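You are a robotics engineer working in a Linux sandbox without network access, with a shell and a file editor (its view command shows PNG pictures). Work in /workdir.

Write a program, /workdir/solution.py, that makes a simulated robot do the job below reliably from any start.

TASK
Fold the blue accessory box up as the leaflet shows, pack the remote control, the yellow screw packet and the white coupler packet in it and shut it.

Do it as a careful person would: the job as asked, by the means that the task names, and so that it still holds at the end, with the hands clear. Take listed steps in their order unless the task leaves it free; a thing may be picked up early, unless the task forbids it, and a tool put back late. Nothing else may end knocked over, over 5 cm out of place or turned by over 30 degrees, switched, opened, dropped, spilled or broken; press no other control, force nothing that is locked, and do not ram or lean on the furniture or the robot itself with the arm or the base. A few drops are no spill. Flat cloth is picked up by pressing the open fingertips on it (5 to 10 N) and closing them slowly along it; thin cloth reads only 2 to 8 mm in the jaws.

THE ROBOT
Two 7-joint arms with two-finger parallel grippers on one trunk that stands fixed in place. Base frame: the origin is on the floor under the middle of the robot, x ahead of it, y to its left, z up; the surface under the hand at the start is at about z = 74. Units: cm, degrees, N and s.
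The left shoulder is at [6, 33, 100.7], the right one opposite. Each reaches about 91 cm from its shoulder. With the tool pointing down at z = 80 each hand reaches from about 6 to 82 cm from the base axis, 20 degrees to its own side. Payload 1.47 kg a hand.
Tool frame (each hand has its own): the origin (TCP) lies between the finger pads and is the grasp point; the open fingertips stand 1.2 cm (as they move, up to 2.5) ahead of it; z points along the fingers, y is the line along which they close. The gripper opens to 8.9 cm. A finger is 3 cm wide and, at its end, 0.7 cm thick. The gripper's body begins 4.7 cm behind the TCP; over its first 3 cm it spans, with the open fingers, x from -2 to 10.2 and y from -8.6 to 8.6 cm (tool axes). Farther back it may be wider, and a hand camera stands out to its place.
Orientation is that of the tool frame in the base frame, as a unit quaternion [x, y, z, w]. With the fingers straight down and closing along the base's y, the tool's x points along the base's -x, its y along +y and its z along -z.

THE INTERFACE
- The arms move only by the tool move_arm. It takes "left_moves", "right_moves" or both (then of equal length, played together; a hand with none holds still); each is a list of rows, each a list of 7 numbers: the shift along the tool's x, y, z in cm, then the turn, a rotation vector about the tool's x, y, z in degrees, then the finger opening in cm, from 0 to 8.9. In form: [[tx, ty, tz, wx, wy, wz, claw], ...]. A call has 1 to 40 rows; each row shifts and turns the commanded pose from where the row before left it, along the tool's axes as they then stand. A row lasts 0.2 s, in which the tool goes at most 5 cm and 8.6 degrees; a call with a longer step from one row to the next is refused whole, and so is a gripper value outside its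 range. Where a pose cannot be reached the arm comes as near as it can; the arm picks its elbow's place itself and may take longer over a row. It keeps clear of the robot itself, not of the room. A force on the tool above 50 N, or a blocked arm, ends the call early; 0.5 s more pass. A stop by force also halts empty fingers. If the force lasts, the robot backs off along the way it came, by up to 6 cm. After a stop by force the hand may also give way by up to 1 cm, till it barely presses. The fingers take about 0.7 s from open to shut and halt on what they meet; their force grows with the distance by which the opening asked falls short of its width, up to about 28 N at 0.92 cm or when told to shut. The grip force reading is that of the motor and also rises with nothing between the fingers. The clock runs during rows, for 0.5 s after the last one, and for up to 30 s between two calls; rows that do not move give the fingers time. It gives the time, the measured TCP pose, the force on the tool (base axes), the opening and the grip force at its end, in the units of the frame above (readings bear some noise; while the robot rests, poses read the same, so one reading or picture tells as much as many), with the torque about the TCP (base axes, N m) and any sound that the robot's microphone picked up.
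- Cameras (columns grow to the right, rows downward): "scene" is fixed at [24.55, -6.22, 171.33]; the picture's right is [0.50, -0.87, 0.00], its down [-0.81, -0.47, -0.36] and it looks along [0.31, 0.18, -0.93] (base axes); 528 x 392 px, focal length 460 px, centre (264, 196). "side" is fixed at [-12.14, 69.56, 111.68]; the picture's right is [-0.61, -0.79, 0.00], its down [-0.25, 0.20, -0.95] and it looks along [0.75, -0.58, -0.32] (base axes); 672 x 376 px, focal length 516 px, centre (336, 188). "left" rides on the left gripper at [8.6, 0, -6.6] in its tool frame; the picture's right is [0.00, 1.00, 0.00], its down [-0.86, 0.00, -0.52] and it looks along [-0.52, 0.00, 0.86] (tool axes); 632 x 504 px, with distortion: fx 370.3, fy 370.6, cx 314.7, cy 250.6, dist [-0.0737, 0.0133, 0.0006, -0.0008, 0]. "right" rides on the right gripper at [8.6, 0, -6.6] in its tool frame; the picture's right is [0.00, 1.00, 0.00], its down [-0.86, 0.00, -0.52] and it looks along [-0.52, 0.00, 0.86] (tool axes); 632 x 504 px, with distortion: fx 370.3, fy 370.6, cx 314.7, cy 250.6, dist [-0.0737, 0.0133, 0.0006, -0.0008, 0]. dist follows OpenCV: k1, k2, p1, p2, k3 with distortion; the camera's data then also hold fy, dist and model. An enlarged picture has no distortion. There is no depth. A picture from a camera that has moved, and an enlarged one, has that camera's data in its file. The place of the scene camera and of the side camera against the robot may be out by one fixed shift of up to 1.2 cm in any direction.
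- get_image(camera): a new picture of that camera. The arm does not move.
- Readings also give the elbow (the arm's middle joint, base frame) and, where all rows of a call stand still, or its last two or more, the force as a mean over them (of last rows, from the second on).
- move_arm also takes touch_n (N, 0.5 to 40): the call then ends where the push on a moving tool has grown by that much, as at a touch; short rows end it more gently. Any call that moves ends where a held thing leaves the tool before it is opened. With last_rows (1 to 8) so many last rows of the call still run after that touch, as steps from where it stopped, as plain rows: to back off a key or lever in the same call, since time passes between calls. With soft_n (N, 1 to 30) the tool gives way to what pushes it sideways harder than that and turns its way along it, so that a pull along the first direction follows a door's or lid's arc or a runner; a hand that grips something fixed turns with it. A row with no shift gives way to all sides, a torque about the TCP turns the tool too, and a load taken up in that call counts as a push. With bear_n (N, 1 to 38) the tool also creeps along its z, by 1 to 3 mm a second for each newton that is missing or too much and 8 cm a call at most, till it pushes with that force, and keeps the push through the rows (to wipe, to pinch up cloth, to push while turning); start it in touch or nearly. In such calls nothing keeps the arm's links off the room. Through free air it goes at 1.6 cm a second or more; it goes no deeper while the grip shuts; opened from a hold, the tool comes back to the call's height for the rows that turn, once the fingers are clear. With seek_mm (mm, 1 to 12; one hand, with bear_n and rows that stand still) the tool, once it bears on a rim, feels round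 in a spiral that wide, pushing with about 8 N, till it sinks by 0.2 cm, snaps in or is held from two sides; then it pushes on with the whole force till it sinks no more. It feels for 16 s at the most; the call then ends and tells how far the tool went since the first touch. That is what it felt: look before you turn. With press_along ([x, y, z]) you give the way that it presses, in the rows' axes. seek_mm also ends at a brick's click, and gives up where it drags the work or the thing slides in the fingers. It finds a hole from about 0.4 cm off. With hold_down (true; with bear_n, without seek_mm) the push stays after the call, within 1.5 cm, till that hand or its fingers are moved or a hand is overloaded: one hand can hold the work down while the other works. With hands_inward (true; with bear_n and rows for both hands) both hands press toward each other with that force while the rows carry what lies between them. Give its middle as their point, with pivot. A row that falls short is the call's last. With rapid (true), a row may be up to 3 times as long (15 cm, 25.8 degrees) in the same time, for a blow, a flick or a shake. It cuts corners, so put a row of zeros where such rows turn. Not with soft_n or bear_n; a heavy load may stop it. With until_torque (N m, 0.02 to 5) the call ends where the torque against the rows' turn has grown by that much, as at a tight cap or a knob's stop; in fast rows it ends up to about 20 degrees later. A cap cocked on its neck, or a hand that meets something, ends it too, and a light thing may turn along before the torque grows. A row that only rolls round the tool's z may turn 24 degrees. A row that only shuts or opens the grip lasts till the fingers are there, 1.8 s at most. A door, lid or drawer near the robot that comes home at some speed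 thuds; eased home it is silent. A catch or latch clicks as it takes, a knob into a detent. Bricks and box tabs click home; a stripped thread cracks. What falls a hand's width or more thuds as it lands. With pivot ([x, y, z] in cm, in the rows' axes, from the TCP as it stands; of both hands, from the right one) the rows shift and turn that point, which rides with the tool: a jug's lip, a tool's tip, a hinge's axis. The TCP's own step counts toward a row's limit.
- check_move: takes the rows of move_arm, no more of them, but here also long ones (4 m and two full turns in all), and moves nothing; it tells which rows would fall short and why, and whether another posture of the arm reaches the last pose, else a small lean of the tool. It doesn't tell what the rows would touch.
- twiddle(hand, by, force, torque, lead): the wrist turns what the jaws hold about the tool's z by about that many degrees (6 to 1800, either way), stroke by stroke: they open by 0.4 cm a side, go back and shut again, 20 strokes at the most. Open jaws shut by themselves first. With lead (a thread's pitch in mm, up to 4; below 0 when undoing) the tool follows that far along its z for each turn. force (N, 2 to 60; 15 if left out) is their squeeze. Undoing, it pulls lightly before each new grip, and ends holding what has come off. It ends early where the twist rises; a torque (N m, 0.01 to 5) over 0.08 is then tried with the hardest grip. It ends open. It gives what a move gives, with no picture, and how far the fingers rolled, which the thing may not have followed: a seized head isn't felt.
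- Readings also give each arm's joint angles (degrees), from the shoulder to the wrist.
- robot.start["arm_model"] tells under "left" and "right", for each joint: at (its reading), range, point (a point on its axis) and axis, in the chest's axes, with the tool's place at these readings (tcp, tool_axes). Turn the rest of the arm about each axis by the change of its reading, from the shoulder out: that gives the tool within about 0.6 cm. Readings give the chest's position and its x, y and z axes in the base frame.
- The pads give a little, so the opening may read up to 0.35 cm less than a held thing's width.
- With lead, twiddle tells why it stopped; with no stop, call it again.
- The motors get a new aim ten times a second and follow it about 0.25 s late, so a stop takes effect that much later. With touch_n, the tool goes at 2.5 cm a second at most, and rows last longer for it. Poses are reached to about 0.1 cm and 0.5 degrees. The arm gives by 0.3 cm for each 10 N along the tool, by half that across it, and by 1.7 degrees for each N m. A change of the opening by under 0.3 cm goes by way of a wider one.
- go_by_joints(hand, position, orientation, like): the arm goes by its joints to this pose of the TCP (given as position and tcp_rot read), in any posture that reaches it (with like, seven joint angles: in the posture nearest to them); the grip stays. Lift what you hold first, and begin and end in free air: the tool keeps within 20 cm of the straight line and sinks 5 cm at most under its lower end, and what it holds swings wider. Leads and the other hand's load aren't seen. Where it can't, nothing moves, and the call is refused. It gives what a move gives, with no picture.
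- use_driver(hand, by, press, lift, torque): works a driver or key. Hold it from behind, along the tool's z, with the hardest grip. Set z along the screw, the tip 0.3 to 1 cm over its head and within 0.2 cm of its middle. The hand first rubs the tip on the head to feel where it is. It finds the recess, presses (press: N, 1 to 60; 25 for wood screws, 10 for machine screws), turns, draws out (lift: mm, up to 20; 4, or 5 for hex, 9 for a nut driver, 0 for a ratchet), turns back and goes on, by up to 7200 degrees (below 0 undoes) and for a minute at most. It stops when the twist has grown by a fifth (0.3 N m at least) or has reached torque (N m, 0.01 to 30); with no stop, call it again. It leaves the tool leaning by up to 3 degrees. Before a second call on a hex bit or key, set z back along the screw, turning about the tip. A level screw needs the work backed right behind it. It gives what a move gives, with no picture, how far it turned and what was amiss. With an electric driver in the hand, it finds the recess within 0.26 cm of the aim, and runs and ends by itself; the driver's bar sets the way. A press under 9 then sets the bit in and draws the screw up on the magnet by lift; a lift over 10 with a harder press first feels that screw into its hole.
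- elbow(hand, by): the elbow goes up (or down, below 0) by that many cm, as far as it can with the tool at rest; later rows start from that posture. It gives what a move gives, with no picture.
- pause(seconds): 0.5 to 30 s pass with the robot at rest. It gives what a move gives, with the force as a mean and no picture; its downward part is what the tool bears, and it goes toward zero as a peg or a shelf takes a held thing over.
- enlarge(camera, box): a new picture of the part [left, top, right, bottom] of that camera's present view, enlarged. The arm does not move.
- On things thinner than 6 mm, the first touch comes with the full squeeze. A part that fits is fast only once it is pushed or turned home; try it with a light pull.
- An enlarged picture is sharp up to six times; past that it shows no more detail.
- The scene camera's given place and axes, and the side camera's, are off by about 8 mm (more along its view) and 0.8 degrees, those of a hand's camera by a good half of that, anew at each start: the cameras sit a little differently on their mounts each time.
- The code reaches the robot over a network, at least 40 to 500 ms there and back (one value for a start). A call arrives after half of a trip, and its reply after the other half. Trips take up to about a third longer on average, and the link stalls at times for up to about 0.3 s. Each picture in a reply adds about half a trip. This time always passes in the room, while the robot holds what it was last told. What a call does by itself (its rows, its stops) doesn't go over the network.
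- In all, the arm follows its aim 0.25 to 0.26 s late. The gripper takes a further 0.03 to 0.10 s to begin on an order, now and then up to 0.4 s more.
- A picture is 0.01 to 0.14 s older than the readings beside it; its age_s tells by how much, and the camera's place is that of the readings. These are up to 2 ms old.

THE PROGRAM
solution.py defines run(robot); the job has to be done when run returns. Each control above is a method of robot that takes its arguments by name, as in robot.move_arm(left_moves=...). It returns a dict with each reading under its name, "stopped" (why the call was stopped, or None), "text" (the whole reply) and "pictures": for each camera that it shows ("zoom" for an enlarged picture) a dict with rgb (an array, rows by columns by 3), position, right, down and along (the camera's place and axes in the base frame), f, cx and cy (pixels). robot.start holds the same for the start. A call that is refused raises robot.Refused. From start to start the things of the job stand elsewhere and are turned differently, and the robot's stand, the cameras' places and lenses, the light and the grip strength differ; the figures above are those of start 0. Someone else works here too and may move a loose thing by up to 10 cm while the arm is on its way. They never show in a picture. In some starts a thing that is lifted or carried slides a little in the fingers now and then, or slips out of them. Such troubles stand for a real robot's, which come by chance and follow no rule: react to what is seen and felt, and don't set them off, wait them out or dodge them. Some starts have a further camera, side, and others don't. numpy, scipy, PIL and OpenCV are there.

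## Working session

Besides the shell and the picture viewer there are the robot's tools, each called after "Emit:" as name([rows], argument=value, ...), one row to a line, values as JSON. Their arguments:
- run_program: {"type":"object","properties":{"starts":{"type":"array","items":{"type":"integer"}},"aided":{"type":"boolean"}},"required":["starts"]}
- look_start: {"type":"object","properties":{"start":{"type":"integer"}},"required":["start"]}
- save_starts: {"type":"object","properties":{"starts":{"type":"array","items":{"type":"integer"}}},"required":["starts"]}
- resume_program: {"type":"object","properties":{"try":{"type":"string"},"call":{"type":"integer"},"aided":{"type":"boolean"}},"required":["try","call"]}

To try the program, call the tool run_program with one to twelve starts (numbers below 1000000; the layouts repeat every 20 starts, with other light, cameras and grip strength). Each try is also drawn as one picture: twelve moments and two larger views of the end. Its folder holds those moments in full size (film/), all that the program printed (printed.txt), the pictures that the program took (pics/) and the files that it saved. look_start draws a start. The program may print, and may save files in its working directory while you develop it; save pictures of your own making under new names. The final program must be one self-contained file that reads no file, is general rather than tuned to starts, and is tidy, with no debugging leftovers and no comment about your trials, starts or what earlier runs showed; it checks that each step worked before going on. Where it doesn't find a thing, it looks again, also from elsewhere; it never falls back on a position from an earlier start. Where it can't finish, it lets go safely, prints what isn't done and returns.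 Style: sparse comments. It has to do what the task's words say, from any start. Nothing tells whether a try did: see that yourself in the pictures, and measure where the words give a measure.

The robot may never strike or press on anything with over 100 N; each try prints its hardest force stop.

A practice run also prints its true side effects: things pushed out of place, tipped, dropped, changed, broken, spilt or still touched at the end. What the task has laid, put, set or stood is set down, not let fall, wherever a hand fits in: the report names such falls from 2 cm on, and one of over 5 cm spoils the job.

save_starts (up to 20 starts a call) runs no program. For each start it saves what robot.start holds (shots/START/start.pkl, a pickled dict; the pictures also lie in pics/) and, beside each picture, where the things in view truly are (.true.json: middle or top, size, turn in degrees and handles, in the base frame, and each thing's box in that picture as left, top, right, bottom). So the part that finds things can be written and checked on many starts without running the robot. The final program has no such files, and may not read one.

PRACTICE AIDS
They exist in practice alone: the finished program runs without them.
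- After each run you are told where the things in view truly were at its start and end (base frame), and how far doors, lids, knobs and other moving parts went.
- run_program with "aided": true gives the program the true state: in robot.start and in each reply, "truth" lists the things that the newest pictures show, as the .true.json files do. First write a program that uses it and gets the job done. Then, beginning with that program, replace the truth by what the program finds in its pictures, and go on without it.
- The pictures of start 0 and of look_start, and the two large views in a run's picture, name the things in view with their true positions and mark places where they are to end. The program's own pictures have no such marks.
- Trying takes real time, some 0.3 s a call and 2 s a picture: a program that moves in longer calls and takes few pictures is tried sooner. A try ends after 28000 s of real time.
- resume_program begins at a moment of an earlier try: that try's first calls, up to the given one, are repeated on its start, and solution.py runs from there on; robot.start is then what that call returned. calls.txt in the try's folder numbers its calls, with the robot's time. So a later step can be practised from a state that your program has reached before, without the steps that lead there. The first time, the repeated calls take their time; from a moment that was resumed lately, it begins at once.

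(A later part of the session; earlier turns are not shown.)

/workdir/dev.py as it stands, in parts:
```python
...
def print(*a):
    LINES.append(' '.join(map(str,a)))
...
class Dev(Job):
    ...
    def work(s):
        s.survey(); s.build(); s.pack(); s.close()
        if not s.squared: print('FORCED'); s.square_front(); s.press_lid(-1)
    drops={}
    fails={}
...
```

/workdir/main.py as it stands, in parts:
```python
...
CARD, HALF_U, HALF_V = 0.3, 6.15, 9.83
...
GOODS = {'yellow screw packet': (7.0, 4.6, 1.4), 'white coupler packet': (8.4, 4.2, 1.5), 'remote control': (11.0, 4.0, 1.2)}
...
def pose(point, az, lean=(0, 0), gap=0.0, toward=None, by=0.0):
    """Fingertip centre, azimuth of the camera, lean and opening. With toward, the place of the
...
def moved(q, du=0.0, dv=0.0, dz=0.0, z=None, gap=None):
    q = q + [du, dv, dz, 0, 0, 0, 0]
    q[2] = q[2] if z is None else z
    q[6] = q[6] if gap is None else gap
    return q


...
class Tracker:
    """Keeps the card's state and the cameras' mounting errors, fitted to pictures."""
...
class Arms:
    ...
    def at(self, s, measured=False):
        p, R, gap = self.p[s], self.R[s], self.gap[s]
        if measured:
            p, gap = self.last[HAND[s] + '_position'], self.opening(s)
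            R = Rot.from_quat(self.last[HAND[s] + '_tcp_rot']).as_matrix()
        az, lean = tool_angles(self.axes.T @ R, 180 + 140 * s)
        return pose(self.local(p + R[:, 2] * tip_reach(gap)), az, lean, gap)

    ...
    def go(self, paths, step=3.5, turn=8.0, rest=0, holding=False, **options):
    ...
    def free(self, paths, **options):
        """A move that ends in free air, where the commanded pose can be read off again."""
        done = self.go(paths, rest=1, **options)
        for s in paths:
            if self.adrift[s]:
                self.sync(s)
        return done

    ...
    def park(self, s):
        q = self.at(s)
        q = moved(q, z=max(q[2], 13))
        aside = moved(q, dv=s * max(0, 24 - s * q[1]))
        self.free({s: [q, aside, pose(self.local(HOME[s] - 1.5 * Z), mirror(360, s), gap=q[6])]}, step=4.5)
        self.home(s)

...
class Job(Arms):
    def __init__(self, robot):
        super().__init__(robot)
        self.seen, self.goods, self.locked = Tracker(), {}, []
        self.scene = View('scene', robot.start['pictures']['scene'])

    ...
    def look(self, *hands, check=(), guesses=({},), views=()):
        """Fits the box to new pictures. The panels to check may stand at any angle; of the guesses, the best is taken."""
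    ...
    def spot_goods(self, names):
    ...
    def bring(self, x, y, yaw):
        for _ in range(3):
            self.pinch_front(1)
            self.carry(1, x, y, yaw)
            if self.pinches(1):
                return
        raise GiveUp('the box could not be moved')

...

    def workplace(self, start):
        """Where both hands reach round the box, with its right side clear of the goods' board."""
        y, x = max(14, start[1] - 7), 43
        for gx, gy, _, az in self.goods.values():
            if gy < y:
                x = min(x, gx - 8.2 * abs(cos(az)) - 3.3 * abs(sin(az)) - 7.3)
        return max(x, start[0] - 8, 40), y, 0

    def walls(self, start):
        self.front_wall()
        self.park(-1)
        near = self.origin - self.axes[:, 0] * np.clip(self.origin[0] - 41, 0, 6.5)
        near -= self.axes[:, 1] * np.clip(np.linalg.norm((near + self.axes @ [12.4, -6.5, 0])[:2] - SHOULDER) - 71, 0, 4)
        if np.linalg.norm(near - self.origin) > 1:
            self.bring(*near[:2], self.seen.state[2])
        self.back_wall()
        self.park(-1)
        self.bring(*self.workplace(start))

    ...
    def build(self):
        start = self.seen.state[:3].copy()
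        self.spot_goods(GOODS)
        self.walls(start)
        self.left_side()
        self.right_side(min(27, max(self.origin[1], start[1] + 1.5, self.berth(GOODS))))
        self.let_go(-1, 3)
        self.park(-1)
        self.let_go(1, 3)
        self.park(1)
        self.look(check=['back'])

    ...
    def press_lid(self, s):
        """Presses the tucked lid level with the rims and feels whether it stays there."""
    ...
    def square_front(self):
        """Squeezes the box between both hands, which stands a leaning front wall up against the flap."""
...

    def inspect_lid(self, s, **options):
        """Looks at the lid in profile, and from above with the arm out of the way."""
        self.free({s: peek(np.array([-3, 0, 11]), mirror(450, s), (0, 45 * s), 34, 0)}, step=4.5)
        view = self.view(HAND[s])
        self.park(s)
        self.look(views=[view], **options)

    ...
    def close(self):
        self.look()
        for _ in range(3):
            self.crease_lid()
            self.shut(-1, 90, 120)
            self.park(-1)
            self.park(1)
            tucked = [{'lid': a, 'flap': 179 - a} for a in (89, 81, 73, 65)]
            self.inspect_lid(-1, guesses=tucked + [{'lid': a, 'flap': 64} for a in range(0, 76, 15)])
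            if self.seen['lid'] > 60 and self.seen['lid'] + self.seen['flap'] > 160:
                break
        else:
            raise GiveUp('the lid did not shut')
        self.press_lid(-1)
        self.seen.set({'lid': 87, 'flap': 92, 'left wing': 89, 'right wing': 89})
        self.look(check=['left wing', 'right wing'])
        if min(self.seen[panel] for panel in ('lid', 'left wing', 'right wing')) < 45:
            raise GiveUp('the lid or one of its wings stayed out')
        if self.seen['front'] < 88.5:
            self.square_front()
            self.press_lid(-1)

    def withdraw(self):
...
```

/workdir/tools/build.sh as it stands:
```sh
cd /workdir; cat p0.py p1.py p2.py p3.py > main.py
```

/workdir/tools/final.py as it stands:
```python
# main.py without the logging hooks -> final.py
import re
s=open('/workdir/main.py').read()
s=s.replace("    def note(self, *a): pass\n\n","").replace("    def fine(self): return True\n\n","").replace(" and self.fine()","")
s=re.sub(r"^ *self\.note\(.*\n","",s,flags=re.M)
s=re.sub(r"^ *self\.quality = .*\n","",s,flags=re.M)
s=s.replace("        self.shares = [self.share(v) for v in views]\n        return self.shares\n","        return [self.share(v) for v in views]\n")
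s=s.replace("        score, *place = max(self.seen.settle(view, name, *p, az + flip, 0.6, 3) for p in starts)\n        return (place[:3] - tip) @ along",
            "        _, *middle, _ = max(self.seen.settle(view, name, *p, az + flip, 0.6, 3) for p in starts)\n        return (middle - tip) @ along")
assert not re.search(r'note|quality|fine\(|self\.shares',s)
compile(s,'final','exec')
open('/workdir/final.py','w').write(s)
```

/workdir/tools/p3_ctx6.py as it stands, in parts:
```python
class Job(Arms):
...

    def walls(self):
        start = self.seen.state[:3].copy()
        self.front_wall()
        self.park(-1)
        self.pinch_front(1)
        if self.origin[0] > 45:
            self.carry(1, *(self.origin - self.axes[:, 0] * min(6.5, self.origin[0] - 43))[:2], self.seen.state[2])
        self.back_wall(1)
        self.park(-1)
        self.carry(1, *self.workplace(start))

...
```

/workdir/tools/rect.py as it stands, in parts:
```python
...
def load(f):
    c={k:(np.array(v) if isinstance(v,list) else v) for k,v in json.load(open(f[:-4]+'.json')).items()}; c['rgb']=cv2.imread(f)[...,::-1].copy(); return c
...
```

```bash
cd /workdir && python - <<'E'
s=open('p3.py').read()
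def rep(a,b):
    global s
    assert s.count(a)==1,(a,s.count(a))
    s=s.replace(a,b)
rep("self.seen, self.goods, self.locked = Tracker(), {}, []\n","self.seen, self.goods, self.locked, self.found_at = Tracker(), {}, [], None\n")
rep("def workplace(self, start):","def workplace(self):")
rep("y, x = max(14, start[1] - 7), 43","y, x = max(14, self.found_at[1] - 7), 43")
rep("return max(x, start[0] - 8, 40), y, 0","return max(x, self.found_at[0] - 8, 40), y, 0")
rep("def walls(self, start):","def walls(self):")
rep("self.bring(*self.workplace(start))","self.bring(*self.workplace())")
rep("        start = self.seen.state[:3].copy()\n        self.spot_goods(GOODS)\n        self.walls(start)\n","        self.found_at = self.origin.copy()\n        self.spot_goods(GOODS)\n        self.walls()\n")
rep("start[1] + 1.5","self.found_at[1] + 1.5")
rep('''    def inspect_lid(self''','''    def slide_back(self, way):
        """Pushes the shut box away from the table's edge, towards where its floor lay."""
        q = pose([-HALF_U - 1.65, 0, 4], 0, (-8, 0), 6)
        self.free({-1: [moved(q, -2, -14, z=18), moved(q, -2, z=13), moved(q, -1.8, z=9), moved(q, -1.8)]})
        self.go({-1: moved(q, way)}, step=0.3, touch_n=8)
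        q, gone = self.at(-1), max(0, self.at(-1)[0] - q[0])
        self.free({-1: [moved(q, -1.8), moved(q, -2, z=13)]}, step=1.5)
        self.park(-1)
        self.seen.state[:2] += gone * self.axes[:2, 0]
        self.look()

    def inspect_lid(self''')
rep('''        if self.seen['front'] < 88.5:
            self.square_front()
            self.press_lid(-1)
''','''        leaning, way = self.seen['front'] < 88.5, self.found_at[0] - 2 - self.origin[0]
        if leaning:
            self.square_front()
        if way > 1:
            self.slide_back(way)
        if leaning or way > 1:
            self.press_lid(-1)
''')
open('p3.py','w').write(s)
d=open('dev.py').read()
d=d.replace("        if not s.squared: print('FORCED'); s.square_front(); s.press_lid(-1)\n","")
open('dev.py','w').write(d)
E
sh tools/build.sh; python tools/final.py; diff tools/final_061.py final.py; cp tools/harness.py solution.py; timeout 500 python tools/fake.py 6 9 2 8 | cut -c1-900; grep -n "def slide_back\|def inspect_lid" main.py
```

```text
536c536
<         self.seen, self.goods, self.locked = Tracker(), {}, []
---
>         self.seen, self.goods, self.locked, self.found_at = Tracker(), {}, [], None
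769c769
<     def workplace(self, start):
---
>     def workplace(self):
771c771
<         y, x = max(14, start[1] - 7), 43
---
>         y, x = max(14, self.found_at[1] - 7), 43
775c775
<         return max(x, start[0] - 8, 40), y, 0
---
>         return max(x, self.found_at[0] - 8, 40), y, 0
777c777
<     def walls(self, start):
---
>     def walls(self):
786c786
<         self.bring(*self.workplace(start))
---
>         self.bring(*self.workplace())
955c955
<         start = self.seen.state[:3].copy()
---
>         self.found_at = self.origin.copy()
957c957
<         self.walls(start)
---
>         self.walls()
959c959
<         self.right_side(min(27, max(self.origin[1], start[1] + 1.5, self.berth(GOODS))))
---
>         self.right_side(min(27, max(self.origin[1], self.found_at[1] + 1.5, self.berth(GOODS))))
1202a1203,1213
>     def slide_back(self, way):
>         """Pushes the shut box away from the table's edge, towards where its floor lay."""
>         q = pose([-HALF_U - 1.65, 0, 4], 0, (-8, 0), 6)
>         self.free({-1: [moved(q, -2, -14, z=18), moved(q, -2, z=13), moved(q, -1.8, z=9), moved(q, -1.8)]})
>         self.go({-1: moved(q, way)}, step=0.3, touch_n=8)
>         q, gone = self.at(-1), max(0, self.at(-1)[0] - q[0])
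>         self.free({-1: [moved(q, -1.8), moved(q, -2, z=13)]}, step=1.5)
>         self.park(-1)
>         self.seen.state[:2] += gone * self.axes[:2, 0]
>         self.look()
> 
1249c1260,1261
<         if self.seen['front'] < 88.5:
---
>         leaning, way = self.seen['front'] < 88.5, self.found_at[0] - 2 - self.origin[0]
>         if leaning:
1250a1263,1265
>         if way > 1:
>             self.slide_back(way)
>         if leaning or way > 1:
6 t807 front_wall:671 rJ6=10; ear:820 rJ6=0; ear:822 rJ6=1; lock_side:926 lJ6=8; lock_side:928 lJ6=8; lock_side:931 lJ6=6; lock_side:946 lJ6=6; lock_side:947 lJ6=3; reach_height:501 lJ6=4; lock_side:951 lJ6=6; lock_side:952 lJ6=9; carry:719 lJ6=8; raise_side:900 lJ6=8; raise_side:904 lJ6=8; raise_side:904 rJ6=9; lock_side:922 rJ6=8; build:996 lJ6=8; square_front:1243 rJ6=3; square_front:1244 rJ6=3; square_front:1246 rJ6=3
9 t805 front_wall:671 rJ6=5; front_wall:674 rJ6=10; ear:820 rJ6=2; ear:822 rJ6=3; lock_side:926 lJ6=10; lock_side:928 lJ6=9; lock_side:931 lJ6=7; lock_side:946 lJ6=8; lock_side:947 lJ6=4; reach_height:501 lJ6=5; lock_side:951 lJ6=7; lock_side:952 lJ6=10; carry:719 lJ6=10; raise_side:900 lJ6=8; raise_side:904 lJ6=8; lock_side:922 rJ6=10; build:996 lJ6=10; square_front:1243 rJ6=4; square_front:1244 rJ6=4; square_front:1246 rJ6=5
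2 t796 front_wall:671 rJ6=3; front_wall:672 rJ6=11; front_wall:674 rJ6=8; ear:820 rJ6=0; ear:822 rJ6=1; lock_side:926 lJ6=9; lock_side:928 lJ6=9; lock_side:931 lJ6=7; lock_side:946 lJ6=7; lock_side:947 lJ6=4; reach_height:501 lJ6=5; lock_side:951 lJ6=6; lock_side:952 lJ6=10; carry:719 lJ6=10; raise_side:900 lJ6=7; raise_side:904 lJ6=7; lock_side:922 rJ6=8; lock_side:923 rJ6=10; build:996 lJ6=10; pick:1056 rJ6=3; pick:1059 rJ6=4; fetch:1082 rJ6=8; square_front:1243 rJ6=3; square_front:1244 rJ6=3; square_front:1246 rJ6=3
8 t805 front_wall:672 0.9 wrist/wrist; ear:820 rJ6=-3; ear:822 rJ6=-1; lock_side:926 lJ6=7; lock_side:928 lJ6=7; lock_side:931 lJ6=5; lock_side:946 lJ6=5; lock_side:947 lJ6=2; reach_height:501 lJ6=2; lock_side:951 lJ6=4; lock_side:952 lJ6=8; carry:719 lJ6=8; raise_side:900 lJ6=8; raise_side:904 lJ6=8; raise_side:904 rJ6=8; lock_side:922 rJ6=8; build:996 lJ6=8; square_front:1243 rJ6=3; square_front:1244 rJ6=3; square_front:1246 rJ6=3
1251:    def slide_back(self, way):
1262:    def inspect_lid(self, s, **options):
```

Emit:
run_program(starts=[126,109,113,119], aided=true)

```text
start 126: the program ran to its end; ended at 854 s after 375 calls; force stops 1, the hardest at 50 N; side effects: none; picture: runs/062_start126/film.png
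truly, at the start (base frame, cm): blue accessory box middle [47.3, 22.8, 74.1], turned -74.0 degrees; remote control middle [73.4, 7.6, 75.8], turned -85.0 degrees; blue accessory box inside top [47.7, 22.9, 74.3], turned -74.0 degrees; yellow screw packet middle [74.0, 0.3, 75.8], turned -85.0 degrees; white coupler packet middle [74.6, -7.2, 75.8], turned -85.0 degrees; blue accessory box front wall middle [37.9, 20.0, 74.1], turned to 0.0 degrees (shut 90.0, open 0.0); red t-shirt middle [52.0, -27.0, 77.3]; blue accessory box left front ear middle [34.5, 31.8, 74.1], turned to -0.0 degrees (shut 90.0, open 0.0); blue accessory box right inner wall middle [53.3, 2.2, 74.1], turned to 0.0 degrees (shut 90.0, open 0.0); blue accessory box right front ear middle [41.4, 8.3, 74.1], turned to -0.0 degrees (shut 90.0, open 0.0); blue accessory box left outer wall middle [43.5, 35.7, 74.1], turned to 0.0 degrees (shut 90.0, open 0.0); grey washing basket middle [53.0, -27.6, 76.0], turned -90.0 degrees; blue accessory box right outer wall middle [51.1, 9.8, 74.1], turned to 0.0 degrees (shut 90.0, open 0.0); blue accessory box back wall middle [56.7, 25.5, 74.1], turned to -0.0 degrees (shut 90.0, open 0.0); blue accessory box right wall top middle [52.2, 6.0, 74.1], turned to 0.0 degrees (shut 90.0, open 0.0); blue accessory box left wall top middle [42.4, 39.5, 74.1], turned to 0.0 degrees (shut 90.0, open 0.0)
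truly, at the end (base frame, cm): blue accessory box middle [45.2, 14.9, 74.1], turned -93.0 degrees; remote control middle [45.6, 14.7, 75.1], turned -93.0 degrees; blue accessory box inside top [45.6, 14.9, 74.3], turned -93.0 degrees; yellow screw packet middle [45.9, 20.2, 75.1], turned -98.0 degrees; white coupler packet middle [45.4, 9.2, 75.1], turned -92.0 degrees; red t-shirt middle [52.0, -27.0, 77.3]; grey washing basket middle [53.0, -27.6, 76.0], turned -90.0 degrees; blue accessory box left wall top middle [45.7, 24.4, 81.4], turned to 91.9 degrees (shut 90.0, open 0.0); blue accessory box left front ear middle [42.3, 24.6, 77.7], turned to 89.6 degrees (shut 90.0, open 0.0); blue accessory box left outer wall middle [45.7, 24.7, 77.8], turned to 89.6 degrees (shut 90.0, open 0.0); blue accessory box left lid wing middle [45.8, 23.6, 78.6], turned to 89.2 degrees (shut 90.0, open 0.0); blue accessory box left inner wall middle [45.7, 24.0, 77.8], turned to 87.5 degrees (shut 90.0, open 0.0); blue accessory box left back ear middle [49.0, 24.2, 77.6], turned to 89.6 degrees (shut 90.0, open 0.0); blue accessory box lid middle [45.3, 14.9, 81.3], turned to 90.1 degrees (shut 90.0, open 0.0); blue accessory box tuck flap middle [39.3, 15.2, 77.9], turned to 89.5 degrees (shut 90.0, open 0.0); blue accessory box front wall middle [39.0, 15.2, 77.8], turned to 88.9 degrees (shut 90.0, open 0.0)
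truly, parts that move: blue accessory box front wall turns from 90 (shut) to 0 (open) degrees: 0 at the start, -24.5 to 135.9 on the way, 88.9 at the end; blue accessory box left front ear turns from 90 (shut) to 0 (open) degrees: -0 at the start, -2 to 164.9 on the way, 89.6 at the end; blue accessory box right inner wall turns from 90 (shut) to 0 (open) degrees: 0 at the start, 0 to 109.7 on the way, 87 at the end; blue accessory box right front ear turns from 90 (shut) to 0 (open) degrees: -0 at the start, -8.6 to 168.6 on the way, 89.6 at the end; blue accessory box left outer wall turns from 90 (shut) to 0 (open) degrees: 0 at the start, -1 to 90.3 on the way, 89.6 at the end; blue accessory box right outer wall turns from 90 (shut) to 0 (open) degrees: 0 at the start, -0.8 to 90.3 on the way, 89.6 at the end; blue accessory box back wall turns from 90 (shut) to 0 (open) degrees: -0 at the start, -0.2 to 136.2 on the way, 91 at the end; blue accessory box right wall top turns from 90 (shut) to 0 (open) degrees: 0 at the start, 0 to 99.2 on the way, 92.5 at the end
[373] lid felt: r[-3.8  0.1  7.8] F[ 0. -0. -0.] g0.00 
t 853.9 real 1901

start 109: the program ran to its end; ended at 891 s after 374 calls; force stops 0; side effects: none; picture: runs/062_start109/film.png
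truly, at the start (base frame, cm): blue accessory box middle [53.2, 9.9, 74.1], turned -93.0 degrees; remote control middle [65.0, -19.2, 75.8], turned -8.0 degrees; blue accessory box inside top [53.6, 9.9, 74.3], turned -93.0 degrees; yellow screw packet middle [72.3, -20.3, 75.8], turned -8.0 degrees; white coupler packet middle [79.7, -21.3, 75.8], turned -8.0 degrees; blue accessory box right inner wall middle [52.1, -11.5, 74.1], turned to 0.0 degrees (shut 90.0, open 0.0); blue accessory box left front ear middle [44.2, 22.7, 74.1], turned to -0.0 degrees (shut 90.0, open 0.0); blue accessory box front wall middle [43.5, 10.4, 74.1], turned to 0.0 degrees (shut 90.0, open 0.0); blue accessory box right wall top middle [52.3, -7.5, 74.1], turned to 0.0 degrees (shut 90.0, open 0.0); blue accessory box left outer wall middle [54.0, 23.4, 74.1], turned to 0.0 degrees (shut 90.0, open 0.0); blue accessory box right outer wall middle [52.5, -3.6, 74.1], turned to 0.0 degrees (shut 90.0, open 0.0); blue accessory box left wall top middle [54.2, 27.4, 74.1], turned to 0.0 degrees (shut 90.0, open 0.0); goods board middle [72.2, -21.2, 74.5], turned -8.0 degrees; blue accessory box left inner wall middle [54.4, 31.3, 74.1], turned to 0.0 degrees (shut 90.0, open 0.0); blue accessory box right back ear middle [62.2, -2.9, 74.1], turned to 0.0 degrees (shut 90.0, open 0.0); blue accessory box right front ear middle [42.9, -1.8, 74.1], turned to -0.0 degrees (shut 90.0, open 0.0)
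truly, at the end (base frame, cm): blue accessory box middle [51.2, 14.1, 74.1], turned -89.0 degrees; remote control middle [51.6, 13.9, 75.1], turned -89.0 degrees; blue accessory box inside top [51.6, 14.1, 74.3], turned -89.0 degrees; yellow screw packet middle [51.4, 19.1, 75.1], turned -93.0 degrees; white coupler packet middle [51.1, 8.3, 75.1], turned -86.0 degrees; red t-shirt middle [52.0, -47.0, 77.3]; blue accessory box left wall top middle [51.1, 23.6, 81.4], turned to 91.6 degrees (shut 90.0, open 0.0); blue accessory box left front ear middle [47.7, 23.5, 77.7], turned to 89.6 degrees (shut 90.0, open 0.0); grey washing basket middle [53.0, -47.6, 76.0], turned -90.0 degrees; blue accessory box left lid wing middle [51.1, 22.8, 78.9], turned to 89.1 degrees (shut 90.0, open 0.0); blue accessory box left outer wall middle [51.1, 23.9, 77.8], turned to 89.6 degrees (shut 90.0, open 0.0); blue accessory box left inner wall middle [51.1, 23.2, 77.8], turned to 87.8 degrees (shut 90.0, open 0.0); blue accessory box left back ear middle [54.4, 23.6, 77.6], turned to 89.6 degrees (shut 90.0, open 0.0); blue accessory box lid middle [51.3, 14.1, 81.6], turned to 87.4 degrees (shut 90.0, open 0.0); blue accessory box tuck flap middle [45.3, 14.0, 78.5], turned to 92.2 degrees (shut 90.0, open 0.0); blue accessory box front wall middle [45.1, 14.0, 77.8], turned to 89.3 degrees (shut 90.0, open 0.0)
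truly, parts that move: blue accessory box right inner wall turns from 90 (shut) to 0 (open) degrees: 0 at the start, 0 to 109.1 on the way, 87.3 at the end; blue accessory box left front ear turns from 90 (shut) to 0 (open) degrees: -0 at the start, -1.2 to 167.4 on the way, 89.6 at the end; blue accessory box front wall turns from 90 (shut) to 0 (open) degrees: 0 at the start, -24.9 to 135.2 on the way, 89.3 at the end; blue accessory box right wall top turns from 90 (shut) to 0 (open) degrees: 0 at the start, 0 to 98.8 on the way, 92.1 at the end; blue accessory box left outer wall turns from 90 (shut) to 0 (open) degrees: 0 at the start, -1.5 to 90.3 on the way, 89.6 at the end; blue accessory box right outer wall turns from 90 (shut) to 0 (open) degrees: 0 at the start, -0.6 to 90.3 on the way, 89.6 at the end; blue accessory box left wall top turns from 90 (shut) to 0 (open) degrees: 0 at the start, 0 to 99.5 on the way, 91.6 at the end; blue accessory box left inner wall turns from 90 (shut) to 0 (open) degrees: 0 at the start, 0 to 107.9 on the way, 87.8 at the end
[372] lid felt: r[-3.7 -0.1  7.9] F[0. 0. 1.] g0.02 
t 891.1 real 2058

start 113: the program ran to its end; ended at 920 s after 379 calls; force stops 0; side effects: none; picture: runs/062_start113/film.png
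truly, at the start (base frame, cm): blue accessory box middle [47.6, 11.8, 74.1], turned -99.0 degrees; remote control middle [66.0, -13.4, 75.8], turned -90.0 degrees; blue accessory box inside top [48.0, 11.7, 74.3], turned -99.0 degrees; yellow screw packet middle [66.0, -20.8, 75.8], turned -90.0 degrees; white coupler packet middle [66.0, -28.3, 75.8], turned -90.0 degrees; blue accessory box front wall middle [38.0, 13.3, 74.1], turned to 0.0 degrees (shut 90.0, open 0.0); blue accessory box left front ear middle [40.0, 25.4, 74.1], turned to -0.0 degrees (shut 90.0, open 0.0); blue accessory box left outer wall middle [49.8, 25.1, 74.1], turned to 0.0 degrees (shut 90.0, open 0.0); blue accessory box left wall top middle [50.4, 29.1, 74.1], turned to 0.0 degrees (shut 90.0, open 0.0); goods board middle [65.0, -20.8, 74.5], turned -90.0 degrees; blue accessory box back wall middle [57.3, 10.2, 74.1], turned to -0.0 degrees (shut 90.0, open 0.0); red t-shirt middle [47.0, -47.0, 77.3]; blue accessory box right front ear middle [36.2, 1.2, 74.1], turned to -0.0 degrees (shut 90.0, open 0.0); blue accessory box left back ear middle [59.1, 22.4, 74.1], turned to 0.0 degrees (shut 90.0, open 0.0); blue accessory box left inner wall middle [51.0, 32.9, 74.1], turned to 0.0 degrees (shut 90.0, open 0.0); blue accessory box right outer wall middle [45.5, -1.5, 74.1], turned to 0.0 degrees (shut 90.0, open 0.0)
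truly, at the end (base frame, cm): blue accessory box middle [45.6, 13.5, 74.1], turned -91.0 degrees; remote control middle [45.9, 13.4, 75.1], turned -91.0 degrees; blue accessory box inside top [46.0, 13.5, 74.3], turned -91.0 degrees; yellow screw packet middle [46.4, 19.3, 75.1], turned -100.0 degrees; white coupler packet middle [46.0, 7.8, 75.1], turned -90.0 degrees; red t-shirt middle [47.0, -47.0, 77.3]; blue accessory box left wall top middle [45.7, 23.1, 81.4], turned to 92.3 degrees (shut 90.0, open 0.0); grey washing basket middle [48.0, -47.6, 76.0], turned -90.0 degrees; blue accessory box left front ear middle [42.3, 23.1, 77.7], turned to 89.5 degrees (shut 90.0, open 0.0); blue accessory box left outer wall middle [45.7, 23.4, 77.8], turned to 89.6 degrees (shut 90.0, open 0.0); blue accessory box left lid wing middle [45.7, 22.3, 78.7], turned to 89.2 degrees (shut 90.0, open 0.0); blue accessory box left inner wall middle [45.7, 22.7, 77.8], turned to 87.2 degrees (shut 90.0, open 0.0); blue accessory box left back ear middle [49.0, 23.0, 77.6], turned to 89.6 degrees (shut 90.0, open 0.0); goods board middle [65.0, -20.8, 74.5], turned -90.0 degrees; blue accessory box lid middle [45.6, 13.5, 81.5], turned to 88.9 degrees (shut 90.0, open 0.0); blue accessory box right wall top middle [45.5, 4.0, 81.4], turned to 90.4 degrees (shut 90.0, open 0.0)
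truly, parts that move: blue accessory box front wall turns from 90 (shut) to 0 (open) degrees: 0 at the start, -24.5 to 135.2 on the way, 89.3 at the end; blue accessory box left front ear turns from 90 (shut) to 0 (open) degrees: -0 at the start, -1.2 to 166.5 on the way, 89.5 at the end; blue accessory box left outer wall turns from 90 (shut) to 0 (open) degrees: 0 at the start, -0.7 to 90.3 on the way, 89.6 at the end; blue accessory box left wall top turns from 90 (shut) to 0 (open) degrees: 0 at the start, 0 to 99.6 on the way, 92.3 at the end; blue accessory box back wall turns from 90 (shut) to 0 (open) degrees: -0 at the start, -0.1 to 136.1 on the way, 91 at the end; blue accessory box right front ear turns from 90 (shut) to 0 (open) degrees: -0 at the start, -4.7 to 166.2 on the way, 89.5 at the end; blue accessory box left back ear turns from 90 (shut) to 0 (open) degrees: 0 at the start, -0.2 to 150.2 on the way, 89.6 at the end; blue accessory box left inner wall turns from 90 (shut) to 0 (open) degrees: 0 at the start, 0 to 109.3 on the way, 87.2 at the end
[377] lid felt: r[-3.9  0.1  8. ] F[0. 0. 0.] g0.00 
t 919.4 real 2078

start 119: the program ran to its end; ended at 831 s after 375 calls; force stops 0; side effects: none; picture: runs/062_start119/film.png
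truly, at the start (base frame, cm): blue accessory box middle [44.0, 15.1, 74.1], turned -77.0 degrees; remote control middle [69.3, -9.9, 75.8], turned -95.0 degrees; blue accessory box inside top [44.3, 15.2, 74.3], turned -77.0 degrees; yellow screw packet middle [68.6, -17.2, 75.8], turned -95.0 degrees; white coupler packet middle [67.9, -24.7, 75.8], turned -95.0 degrees; goods board middle [67.6, -17.1, 74.5], turned -95.0 degrees; blue accessory box left outer wall middle [40.8, 28.3, 74.1], turned to 0.0 degrees (shut 90.0, open 0.0); blue accessory box left back ear middle [50.5, 29.3, 74.1], turned to 0.0 degrees (shut 90.0, open 0.0); blue accessory box back wall middle [53.5, 17.4, 74.1], turned to -0.0 degrees (shut 90.0, open 0.0); blue accessory box left wall top middle [39.9, 32.1, 74.1], turned to 0.0 degrees (shut 90.0, open 0.0); blue accessory box left front ear middle [31.7, 24.8, 74.1], turned to -0.0 degrees (shut 90.0, open 0.0); blue accessory box front wall middle [34.4, 12.9, 74.1], turned to 0.0 degrees (shut 90.0, open 0.0); blue accessory box left inner wall middle [39.0, 35.9, 74.1], turned to 0.0 degrees (shut 90.0, open 0.0); blue accessory box right inner wall middle [48.9, -5.7, 74.1], turned to 0.0 degrees (shut 90.0, open 0.0); blue accessory box left lid wing middle [60.2, 30.8, 74.1], turned to 0.0 degrees (shut 90.0, open 0.0); blue accessory box lid middle [62.9, 19.6, 74.1], turned to 0.0 degrees (shut 90.0, open 0.0)
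truly, at the end (base frame, cm): blue accessory box middle [42.3, 14.7, 74.1], turned -91.0 degrees; remote control middle [42.7, 14.9, 75.1], turned -91.0 degrees; blue accessory box inside top [42.7, 14.7, 74.3], turned -91.0 degrees; yellow screw packet middle [42.4, 20.6, 75.1], turned -93.0 degrees; white coupler packet middle [42.5, 9.3, 75.1], turned -88.0 degrees; blue accessory box left wall top middle [42.4, 24.2, 81.4], turned to 91.5 degrees (shut 90.0, open 0.0); red t-shirt middle [47.0, -47.0, 77.3]; blue accessory box left front ear middle [39.0, 24.3, 77.7], turned to 89.5 degrees (shut 90.0, open 0.0); blue accessory box left outer wall middle [42.4, 24.6, 77.8], turned to 89.6 degrees (shut 90.0, open 0.0); blue accessory box left lid wing middle [42.5, 23.4, 78.6], turned to 89.2 degrees (shut 90.0, open 0.0); blue accessory box left inner wall middle [42.4, 23.8, 77.8], turned to 87.9 degrees (shut 90.0, open 0.0); grey washing basket middle [48.0, -47.6, 76.0], turned -90.0 degrees; blue accessory box left back ear middle [45.7, 24.2, 77.6], turned to 89.6 degrees (shut 90.0, open 0.0); blue accessory box lid middle [42.3, 14.7, 81.4], turned to 89.9 degrees (shut 90.0, open 0.0); blue accessory box tuck flap middle [36.4, 14.8, 78.0], turned to 89.8 degrees (shut 90.0, open 0.0); blue accessory box front wall middle [36.1, 14.8, 77.8], turned to 89.2 degrees (shut 90.0, open 0.0)
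truly, parts that move: blue accessory box left outer wall turns from 90 (shut) to 0 (open) degrees: 0 at the start, -0.9 to 90.3 on the way, 89.6 at the end; blue accessory box left back ear turns from 90 (shut) to 0 (open) degrees: 0 at the start, -0.1 to 152.9 on the way, 89.6 at the end; blue accessory box back wall turns from 90 (shut) to 0 (open) degrees: -0 at the start, -0.1 to 136 on the way, 91 at the end; blue accessory box left wall top turns from 90 (shut) to 0 (open) degrees: 0 at the start, 0 to 99.8 on the way, 91.5 at the end; blue accessory box left front ear turns from 90 (shut) to 0 (open) degrees: -0 at the start, -1.3 to 166.2 on the way, 89.5 at the end; blue accessory box front wall turns from 90 (shut) to 0 (open) degrees: 0 at the start, -24.2 to 135.3 on the way, 89.2 at the end; blue accessory box left inner wall turns from 90 (shut) to 0 (open) degrees: 0 at the start, 0 to 109.9 on the way, 87.9 at the end; blue accessory box right inner wall turns from 90 (shut) to 0 (open) degrees: 0 at the start, 0 to 109.8 on the way, 87.1 at the end
[373] lid felt: r[-3.8 -0.1  7.6] F[-0. -0. -0.] g0.00 
t 831.1 real 1857
```

```bash
cd /workdir && cp final.py solution.py; for d in runs/062*; do echo "== $d"; grep -n ">>" $d/dbg.txt | cut -c1-200 | head -8; tail -5 $d/dbg.txt | cut -c1-160; done; python - <<'E'
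import pickle,glob,numpy as np
for d in sorted(glob.glob('runs/062*')):
    L=pickle.load(open(d+'/log.pkl','rb'))
    for e in L[1:]:
        st=e[2]['stopped'] or ''
        if st and 'touch' not in st: print(d,e[3],st[:140],{k:v for k,v in e[1].items() if 'moves' not in k})
E
```

```text
== runs/062_start109
9:   >> 36 stopped in row 3 (left hand): the held thing left the tool
43:   >> 176 stopped in row 6 (left hand): the held thing left the tool
44:   >> 177 stopped in row 5 (left hand): the held thing left the tool
46:   >> 180 heard: click, click
57:   >> 207 heard: click, click stopped in row 9 (right hand): the held thing left the tool
100:   >> 341 stopped in row 2 (right hand): the held thing left the tool
101:   >> 342 stopped in row 2 (right hand): the held thing left the tool
102:   >> 343 stopped in row 1 (right hand): the held thing left the tool
[361] lid felt: r[-3.6 -0.1  7.9] F[-0.  0.  1.] g0.00 
[364] look: [44.  13.8  1. ] sh[0.9] e[ 0.07 -0.12 -0.05] l=97.8/88! tf=85.9/92 llw=89.0/89 rlw=78.0/nan
[370] look: [51.2 14.   1. ] sh[0.8] e[ 0.02 -0.15  0.01] l=97.4/87! tf=85.9/92
[372] lid felt: r[-3.7 -0.1  7.9] F[0. 0. 1.] g0.02 
t 891.1 real 2058
== runs/062_start113
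9:   >> 36 stopped in row 3 (left hand): the held thing left the tool
46:   >> 180 heard: click, click stopped in row 9 (left hand): the held thing left the tool
56:   >> 205 stopped in row 6 (right hand): the held thing left the tool
57:   >> 206 stopped in row 5 (right hand): the held thing left the tool
58:   >> 207 stopped in row 4 (right hand): the held thing left the tool
64:   >> 214 heard: click, click stopped in row 10 (right hand): the held thing left the tool
67:   >> 220 stopped in row 3 (right hand): the held thing left the tool
105:   >> 340 stopped in row 2 (right hand): the held thing left the tool
[363] squared: l[7.6 0.1 5.7] F[ 2.  1. -2.] g0.00 r[-7.9  0.   5.4] F[-2.  0. -0.] g0.00 fw=89 box[-0.   0.1  1. ]
[369] look: [42.1 13.6 -0.7] sh[0.9] e[ 0.02 -0.   -0.67]
[375] look: [45.6 13.5 -1. ] sh[0.9] e[0.01 0.05 0.01]
[377] lid felt: r[-3.9  0.1  8. ] F[0. 0. 0.] g0.00 
t 919.4 real 2078
== runs/062_start119
9:   >> 36 stopped in row 3 (left hand): the held thing left the tool
47:   >> 181 heard: click, click
57:   >> 205 stopped in row 17 (right hand): the held thing left the tool
59:   >> 208 heard: click, click
61:   >> 210 stopped in row 14 (right hand): the held thing left the tool
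[366] look: [42.3 14.8 -0.6] sh[0.6] e[-0.01  0.09  0.44]
[368] lid felt: r[-3.7  0.1  8.1] F[ 0. -0.  0.] g0.00 
[371] lid pressed: r[-3.7  0.3  7.4] F[-0. -1.  2.] g0.00 
[373] lid felt: r[-3.8 -0.1  7.6] F[-0. -0. -0.] g0.00 
t 831.1 real 1857
== runs/062_start126
9:   >> 37 stopped in row 3 (left hand): the held thing left the tool
36:   >> 154 stopped in row 4 (right hand): the force on the tool passed its limit at 50 N (the readings are from after the stop)
44:   >> 173 stopped in row 10 (left hand): the held thing left the tool
48:   >> 178 heard: click, click
51:   >> 181 stopped in row 3 (left hand): the held thing left the tool
60:   >> 204 stopped in row 12 (right hand): the held thing left the tool
66:   >> 211 heard: click, click
68:   >> 213 stopped in row 14 (right hand): the held thing left the tool
[367] look: [45.1 14.8 -3.3] sh[0.9] e[-0.08 -0.08 -0.26] l=94.6/88 llw=79.9/89!
[369] lid felt: r[-4.   0.1  8.1] F[-0.  0.  0.] g0.00 
[371] lid pressed: r[-4.   0.1  7.4] F[0. 0. 2.] g0.00 
[373] lid felt: r[-3.8  0.1  7.8] F[ 0. -0. -0.] g0.00 
t 853.9 real 1901
runs/062_start109 36 stopped in row 3 (left hand): the held thing left the tool; the commanded pose is now the measured one {}
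runs/062_start109 48 stopped in row 8 (left hand): the force on the tool changed by as much as was asked; the commanded pose now lies on the row's line, as far a {'touch_n': 13}
runs/062_start109 52 stopped in row 8 (left hand): the force on the tool changed by as much as was asked; the commanded pose now lies on the row's line, as far a {'touch_n': 13}
runs/062_start109 67 stopped in row 9 (left hand): the force on the tool changed by as much as was asked; the commanded pose now lies on the row's line, as far a {'touch_n': 13}
runs/062_start109 78 stopped in row 7 (left hand): the force on the tool changed by as much as was asked; the commanded pose now lies on the row's line, as far a {'touch_n': 13}
runs/062_start109 92 stopped in row 8 (right hand): the force on the tool changed by as much as was asked; the commanded pose now lies on the row's line, as far  {'touch_n': 13}
runs/062_start109 104 stopped in row 9 (right hand): the force on the tool changed by as much as was asked; the commanded pose now lies on the row's line, as far  {'touch_n': 13}
runs/062_start109 127 stopped in row 7 (left hand): the force on the tool changed by as much as was asked; the commanded pose now lies on the row's line, as far a {'touch_n': 13}
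runs/062_start109 139 stopped in row 7 (left hand): the force on the tool changed by as much as was asked; the commanded pose now lies on the row's line, as far a {'touch_n': 13}
runs/062_start109 176 stopped in row 6 (left hand): the held thing left the tool; the commanded pose is now the measured one {}
runs/062_start109 177 stopped in row 5 (left hand): the held thing left the tool; the commanded pose is now the measured one {}
runs/062_start109 182 stopped in row 11 (left hand): the force on the tool changed by as much as was asked; the commanded pose now lies on the row's line, as far  {'touch_n': 28}
runs/062_start109 193 stopped in row 4 (left hand): the force on the tool changed by as much as was asked; the commanded pose now lies on the row's line, as far a {'touch_n': 13}
runs/062_start109 207 stopped in row 9 (right hand): the held thing left the tool; the commanded pose is now the measured one {'touch_n': 30}
runs/062_start109 210 stopped in row 13 (right hand): the force on the tool changed by as much as was asked; the commanded pose now lies on the row's line, as far {'touch_n': 28}
runs/062_start109 255 stopped in row 22 (right hand): the force on the tool changed by as much as was asked; the commanded pose now lies on the row's line, as far {'touch_n': 6}
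runs/062_start109 281 stopped in row 22 (right hand): the force on the tool changed by as much as was asked; the commanded pose now lies on the row's line, as far {'touch_n': 6}
runs/062_start109 292 stopped in row 7 (left hand): the force on the tool changed by as much as was asked; the commanded pose now lies on the row's line, as far a {'touch_n': 13}
runs/062_start109 319 stopped in row 7 (right hand): the force on the tool changed by as much as was asked; the commanded pose now lies on the row's line, as far  {'touch_n': 13}
runs/062_start109 341 stopped in row 2 (right hand): the held thing left the tool; the commanded pose is now the measured one {}
runs/062_start109 342 stopped in row 2 (right hand): the held thing left the tool; the commanded pose is now the measured one {}
runs/062_start109 343 stopped in row 1 (right hand): the held thing left the tool; the commanded pose is now the measured one {}
runs/062_start113 36 stopped in row 3 (left hand): the held thing left the tool; the commanded pose is now the measured one {}
runs/062_start113 48 stopped in row 7 (left hand): the force on the tool changed by as much as was asked; the commanded pose now lies on the row's line, as far a {'touch_n': 13}
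runs/062_start113 52 stopped in row 7 (left hand): the force on the tool changed by as much as was asked; the commanded pose now lies on the row's line, as far a {'touch_n': 13}
runs/062_start113 68 stopped in row 8 (left hand): the force on the tool changed by as much as was asked; the commanded pose now lies on the row's line, as far a {'touch_n': 13}
runs/062_start113 79 stopped in row 7 (left hand): the force on the tool changed by as much as was asked; the commanded pose now lies on the row's line, as far a {'touch_n': 13}
runs/062_start113 93 stopped in row 9 (right hand): the force on the tool changed by as much as was asked; the commanded pose now lies on the row's line, as far  {'touch_n': 13}
runs/062_start113 105 stopped in row 7 (right hand): the force on the tool changed by as much as was asked; the commanded pose now lies on the row's line, as far  {'touch_n': 13}
runs/062_start113 128 stopped in row 7 (left hand): the force on the tool changed by as much as was asked; the commanded pose now lies on the row's line, as far a {'touch_n': 13}
runs/062_start113 140 stopped in row 7 (left hand): the force on the tool changed by as much as was asked; the commanded pose now lies on the row's line, as far a {'touch_n': 13}
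runs/062_start113 180 stopped in row 9 (left hand): the held thing left the tool; the commanded pose is now the measured one {'touch_n': 30}
runs/062_start113 183 stopped in row 7 (left hand): the force on the tool changed by as much as was asked; the commanded pose now lies on the row's line, as far a {'touch_n': 28}
runs/062_start113 193 stopped in row 3 (left hand): the force on the tool changed by as much as was asked; the commanded pose now lies on the row's line, as far a {'touch_n': 13}
runs/062_start113 205 stopped in row 6 (right hand): the held thing left the tool; the commanded pose is now the measured one {}
runs/062_start113 206 stopped in row 5 (right hand): the held thing left the tool; the commanded pose is now the measured one {}
runs/062_start113 207 stopped in row 4 (right hand): the held thing left the tool; the commanded pose is now the measured one {}
runs/062_start113 214 stopped in row 10 (right hand): the held thing left the tool; the commanded pose is now the measured one {}
runs/062_start113 217 stopped in row 13 (right hand): the force on the tool changed by as much as was asked; the commanded pose now lies on the row's line, as far {'touch_n': 28}
runs/062_start113 220 stopped in row 3 (right hand): the held thing left the tool; the commanded pose is now the measured one {}
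runs/062_start113 244 stopped in row 24 (right hand): the force on the tool changed by as much as was asked; the commanded pose now lies on the row's line, as far {'touch_n': 6}
runs/062_start113 262 stopped in row 24 (right hand): the force on the tool changed by as much as was asked; the commanded pose now lies on the row's line, as far {'touch_n': 6}
runs/062_start113 280 stopped in row 23 (right hand): the force on the tool changed by as much as was asked; the commanded pose now lies on the row's line, as far {'touch_n': 6}
runs/062_start113 291 stopped in row 6 (left hand): the force on the tool changed by as much as was asked; the commanded pose now lies on the row's line, as far a {'touch_n': 13}
runs/062_start113 318 stopped in row 8 (right hand): the force on the tool changed by as much as was asked; the commanded pose now lies on the row's line, as far  {'touch_n': 13}
runs/062_start113 340 stopped in row 2 (right hand): the held thing left the tool; the commanded pose is now the measured one {}
runs/062_start113 363 stopped in row 27 (right hand): the force on the tool changed by as much as was asked; the commanded pose now lies on the row's line, as far {'touch_n': 10}
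runs/062_start119 36 stopped in row 3 (left hand): the held thing left the tool; the commanded pose is now the measured one {}
runs/062_start119 48 stopped in row 6 (left hand): the force on the tool changed by as much as was asked; the commanded pose now lies on the row's line, as far a {'touch_n': 13}
runs/062_start119 52 stopped in row 8 (left hand): the force on the tool changed by as much as was asked; the commanded pose now lies on the row's line, as far a {'touch_n': 13}
runs/062_start119 67 stopped in row 11 (left hand): the force on the tool changed by as much as was asked; the commanded pose now lies on the row's line, as far  {'touch_n': 13}
runs/062_start119 78 stopped in row 6 (left hand): the force on the tool changed by as much as was asked; the commanded pose now lies on the row's line, as far a {'touch_n': 13}
runs/062_start119 92 stopped in row 9 (right hand): the force on the tool changed by as much as was asked; the commanded pose now lies on the row's line, as far  {'touch_n': 13}
runs/062_start119 104 stopped in row 9 (right hand): the force on the tool changed by as much as was asked; the commanded pose now lies on the row's line, as far  {'touch_n': 13}
runs/062_start119 127 stopped in row 7 (left hand): the force on the tool changed by as much as was asked; the commanded pose now lies on the row's line, as far a {'touch_n': 13}
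runs/062_start119 139 stopped in row 7 (left hand): the force on the tool changed by as much as was asked; the commanded pose now lies on the row's line, as far a {'touch_n': 13}
runs/062_start119 177 stopped in row 7 (left hand): the force on the tool changed by as much as was asked; the commanded pose now lies on the row's line, as far a {'touch_n': 30}
runs/062_start119 183 stopped in row 8 (left hand): the force on the tool changed by as much as was asked; the commanded pose now lies on the row's line, as far a {'touch_n': 28}
runs/062_start119 193 stopped in row 5 (left hand): the force on the tool changed by as much as was asked; the commanded pose now lies on the row's line, as far a {'touch_n': 13}
runs/062_start119 205 stopped in row 17 (right hand): the held thing left the tool; the commanded pose is now the measured one {}
runs/062_start119 210 stopped in row 14 (right hand): the held thing left the tool; the commanded pose is now the measured one {'touch_n': 28}
runs/062_start119 211 stopped in row 13 (right hand): the force on the tool changed by as much as was asked; the commanded pose now lies on the row's line, as far {'touch_n': 28}
runs/062_start119 238 stopped in row 24 (right hand): the force on the tool changed by as much as was asked; the commanded pose now lies on the row's line, as far {'touch_n': 6}
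runs/062_start119 256 stopped in row 24 (right hand): the force on the tool changed by as much as was asked; the commanded pose now lies on the row's line, as far {'touch_n': 6}
runs/062_start119 274 stopped in row 23 (right hand): the force on the tool changed by as much as was asked; the commanded pose now lies on the row's line, as far {'touch_n': 6}
runs/062_start119 285 stopped in row 6 (left hand): the force on the tool changed by as much as was asked; the commanded pose now lies on the row's line, as far a {'touch_n': 13}
runs/062_start119 289 stopped in row 7 (left hand): the force on the tool changed by as much as was asked; the commanded pose now lies on the row's line, as far a {'touch_n': 13}
runs/062_start119 316 stopped in row 7 (right hand): the force on the tool changed by as much as was asked; the commanded pose now lies on the row's line, as far  {'touch_n': 13}
runs/062_start119 360 stopped in row 28 (right hand): the force on the tool changed by as much as was asked; the commanded pose now lies on the row's line, as far {'touch_n': 10}
runs/062_start126 37 stopped in row 3 (left hand): the held thing left the tool; the commanded pose is now the measured one {}
runs/062_start126 49 stopped in row 8 (left hand): the force on the tool changed by as much as was asked; the commanded pose now lies on the row's line, as far a {'touch_n': 13}
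runs/062_start126 53 stopped in row 7 (left hand): the force on the tool changed by as much as was asked; the commanded pose now lies on the row's line, as far a {'touch_n': 13}
runs/062_start126 68 stopped in row 7 (left hand): the force on the tool changed by as much as was asked; the commanded pose now lies on the row's line, as far a {'touch_n': 13}
runs/062_start126 79 stopped in row 6 (left hand): the force on the tool changed by as much as was asked; the commanded pose now lies on the row's line, as far a {'touch_n': 13}
runs/062_start126 93 stopped in row 9 (right hand): the force on the tool changed by as much as was asked; the commanded pose now lies on the row's line, as far  {'touch_n': 13}
runs/062_start126 105 stopped in row 8 (right hand): the force on the tool changed by as much as was asked; the commanded pose now lies on the row's line, as far  {'touch_n': 13}
runs/062_start126 128 stopped in row 7 (left hand): the force on the tool changed by as much as was asked; the commanded pose now lies on the row's line, as far a {'touch_n': 13}
runs/062_start126 140 stopped in row 7 (left hand): the force on the tool changed by as much as was asked; the commanded pose now lies on the row's line, as far a {'touch_n': 13}
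runs/062_start126 154 stopped in row 4 (right hand): the force on the tool passed its limit at 50 N (the readings are from after the stop); the commanded pose is  {'bear_n': 33, 'press_along': [0.15626072809536617, -0.0071179907232700014, 0.9876901938680824]}
runs/062_start126 173 stopped in row 10 (left hand): the held thing left the tool; the commanded pose is now the measured one {}
runs/062_start126 181 stopped in row 3 (left hand): the held thing left the tool; the commanded pose is now the measured one {'touch_n': 28}
runs/062_start126 182 stopped in row 8 (left hand): the force on the tool changed by as much as was asked; the commanded pose now lies on the row's line, as far a {'touch_n': 28}
runs/062_start126 192 stopped in row 3 (left hand): the force on the tool changed by as much as was asked; the commanded pose now lies on the row's line, as far a {'touch_n': 13}
runs/062_start126 204 stopped in row 12 (right hand): the held thing left the tool; the commanded pose is now the measured one {}
runs/062_start126 213 stopped in row 14 (right hand): the held thing left the tool; the commanded pose is now the measured one {'touch_n': 28}
runs/062_start126 214 stopped in row 13 (right hand): the force on the tool changed by as much as was asked; the commanded pose now lies on the row's line, as far {'touch_n': 28}
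runs/062_start126 259 stopped in row 24 (right hand): the force on the tool changed by as much as was asked; the commanded pose now lies on the row's line, as far {'touch_n': 6}
runs/062_start126 288 stopped in row 8 (left hand): the force on the tool changed by as much as was asked; the commanded pose now lies on the row's line, as far a {'touch_n': 13}
runs/062_start126 292 stopped in row 7 (left hand): the force on the tool changed by as much as was asked; the commanded pose now lies on the row's line, as far a {'touch_n': 13}
runs/062_start126 319 stopped in row 9 (right hand): the force on the tool changed by as much as was asked; the commanded pose now lies on the row's line, as far  {'touch_n': 13}
```

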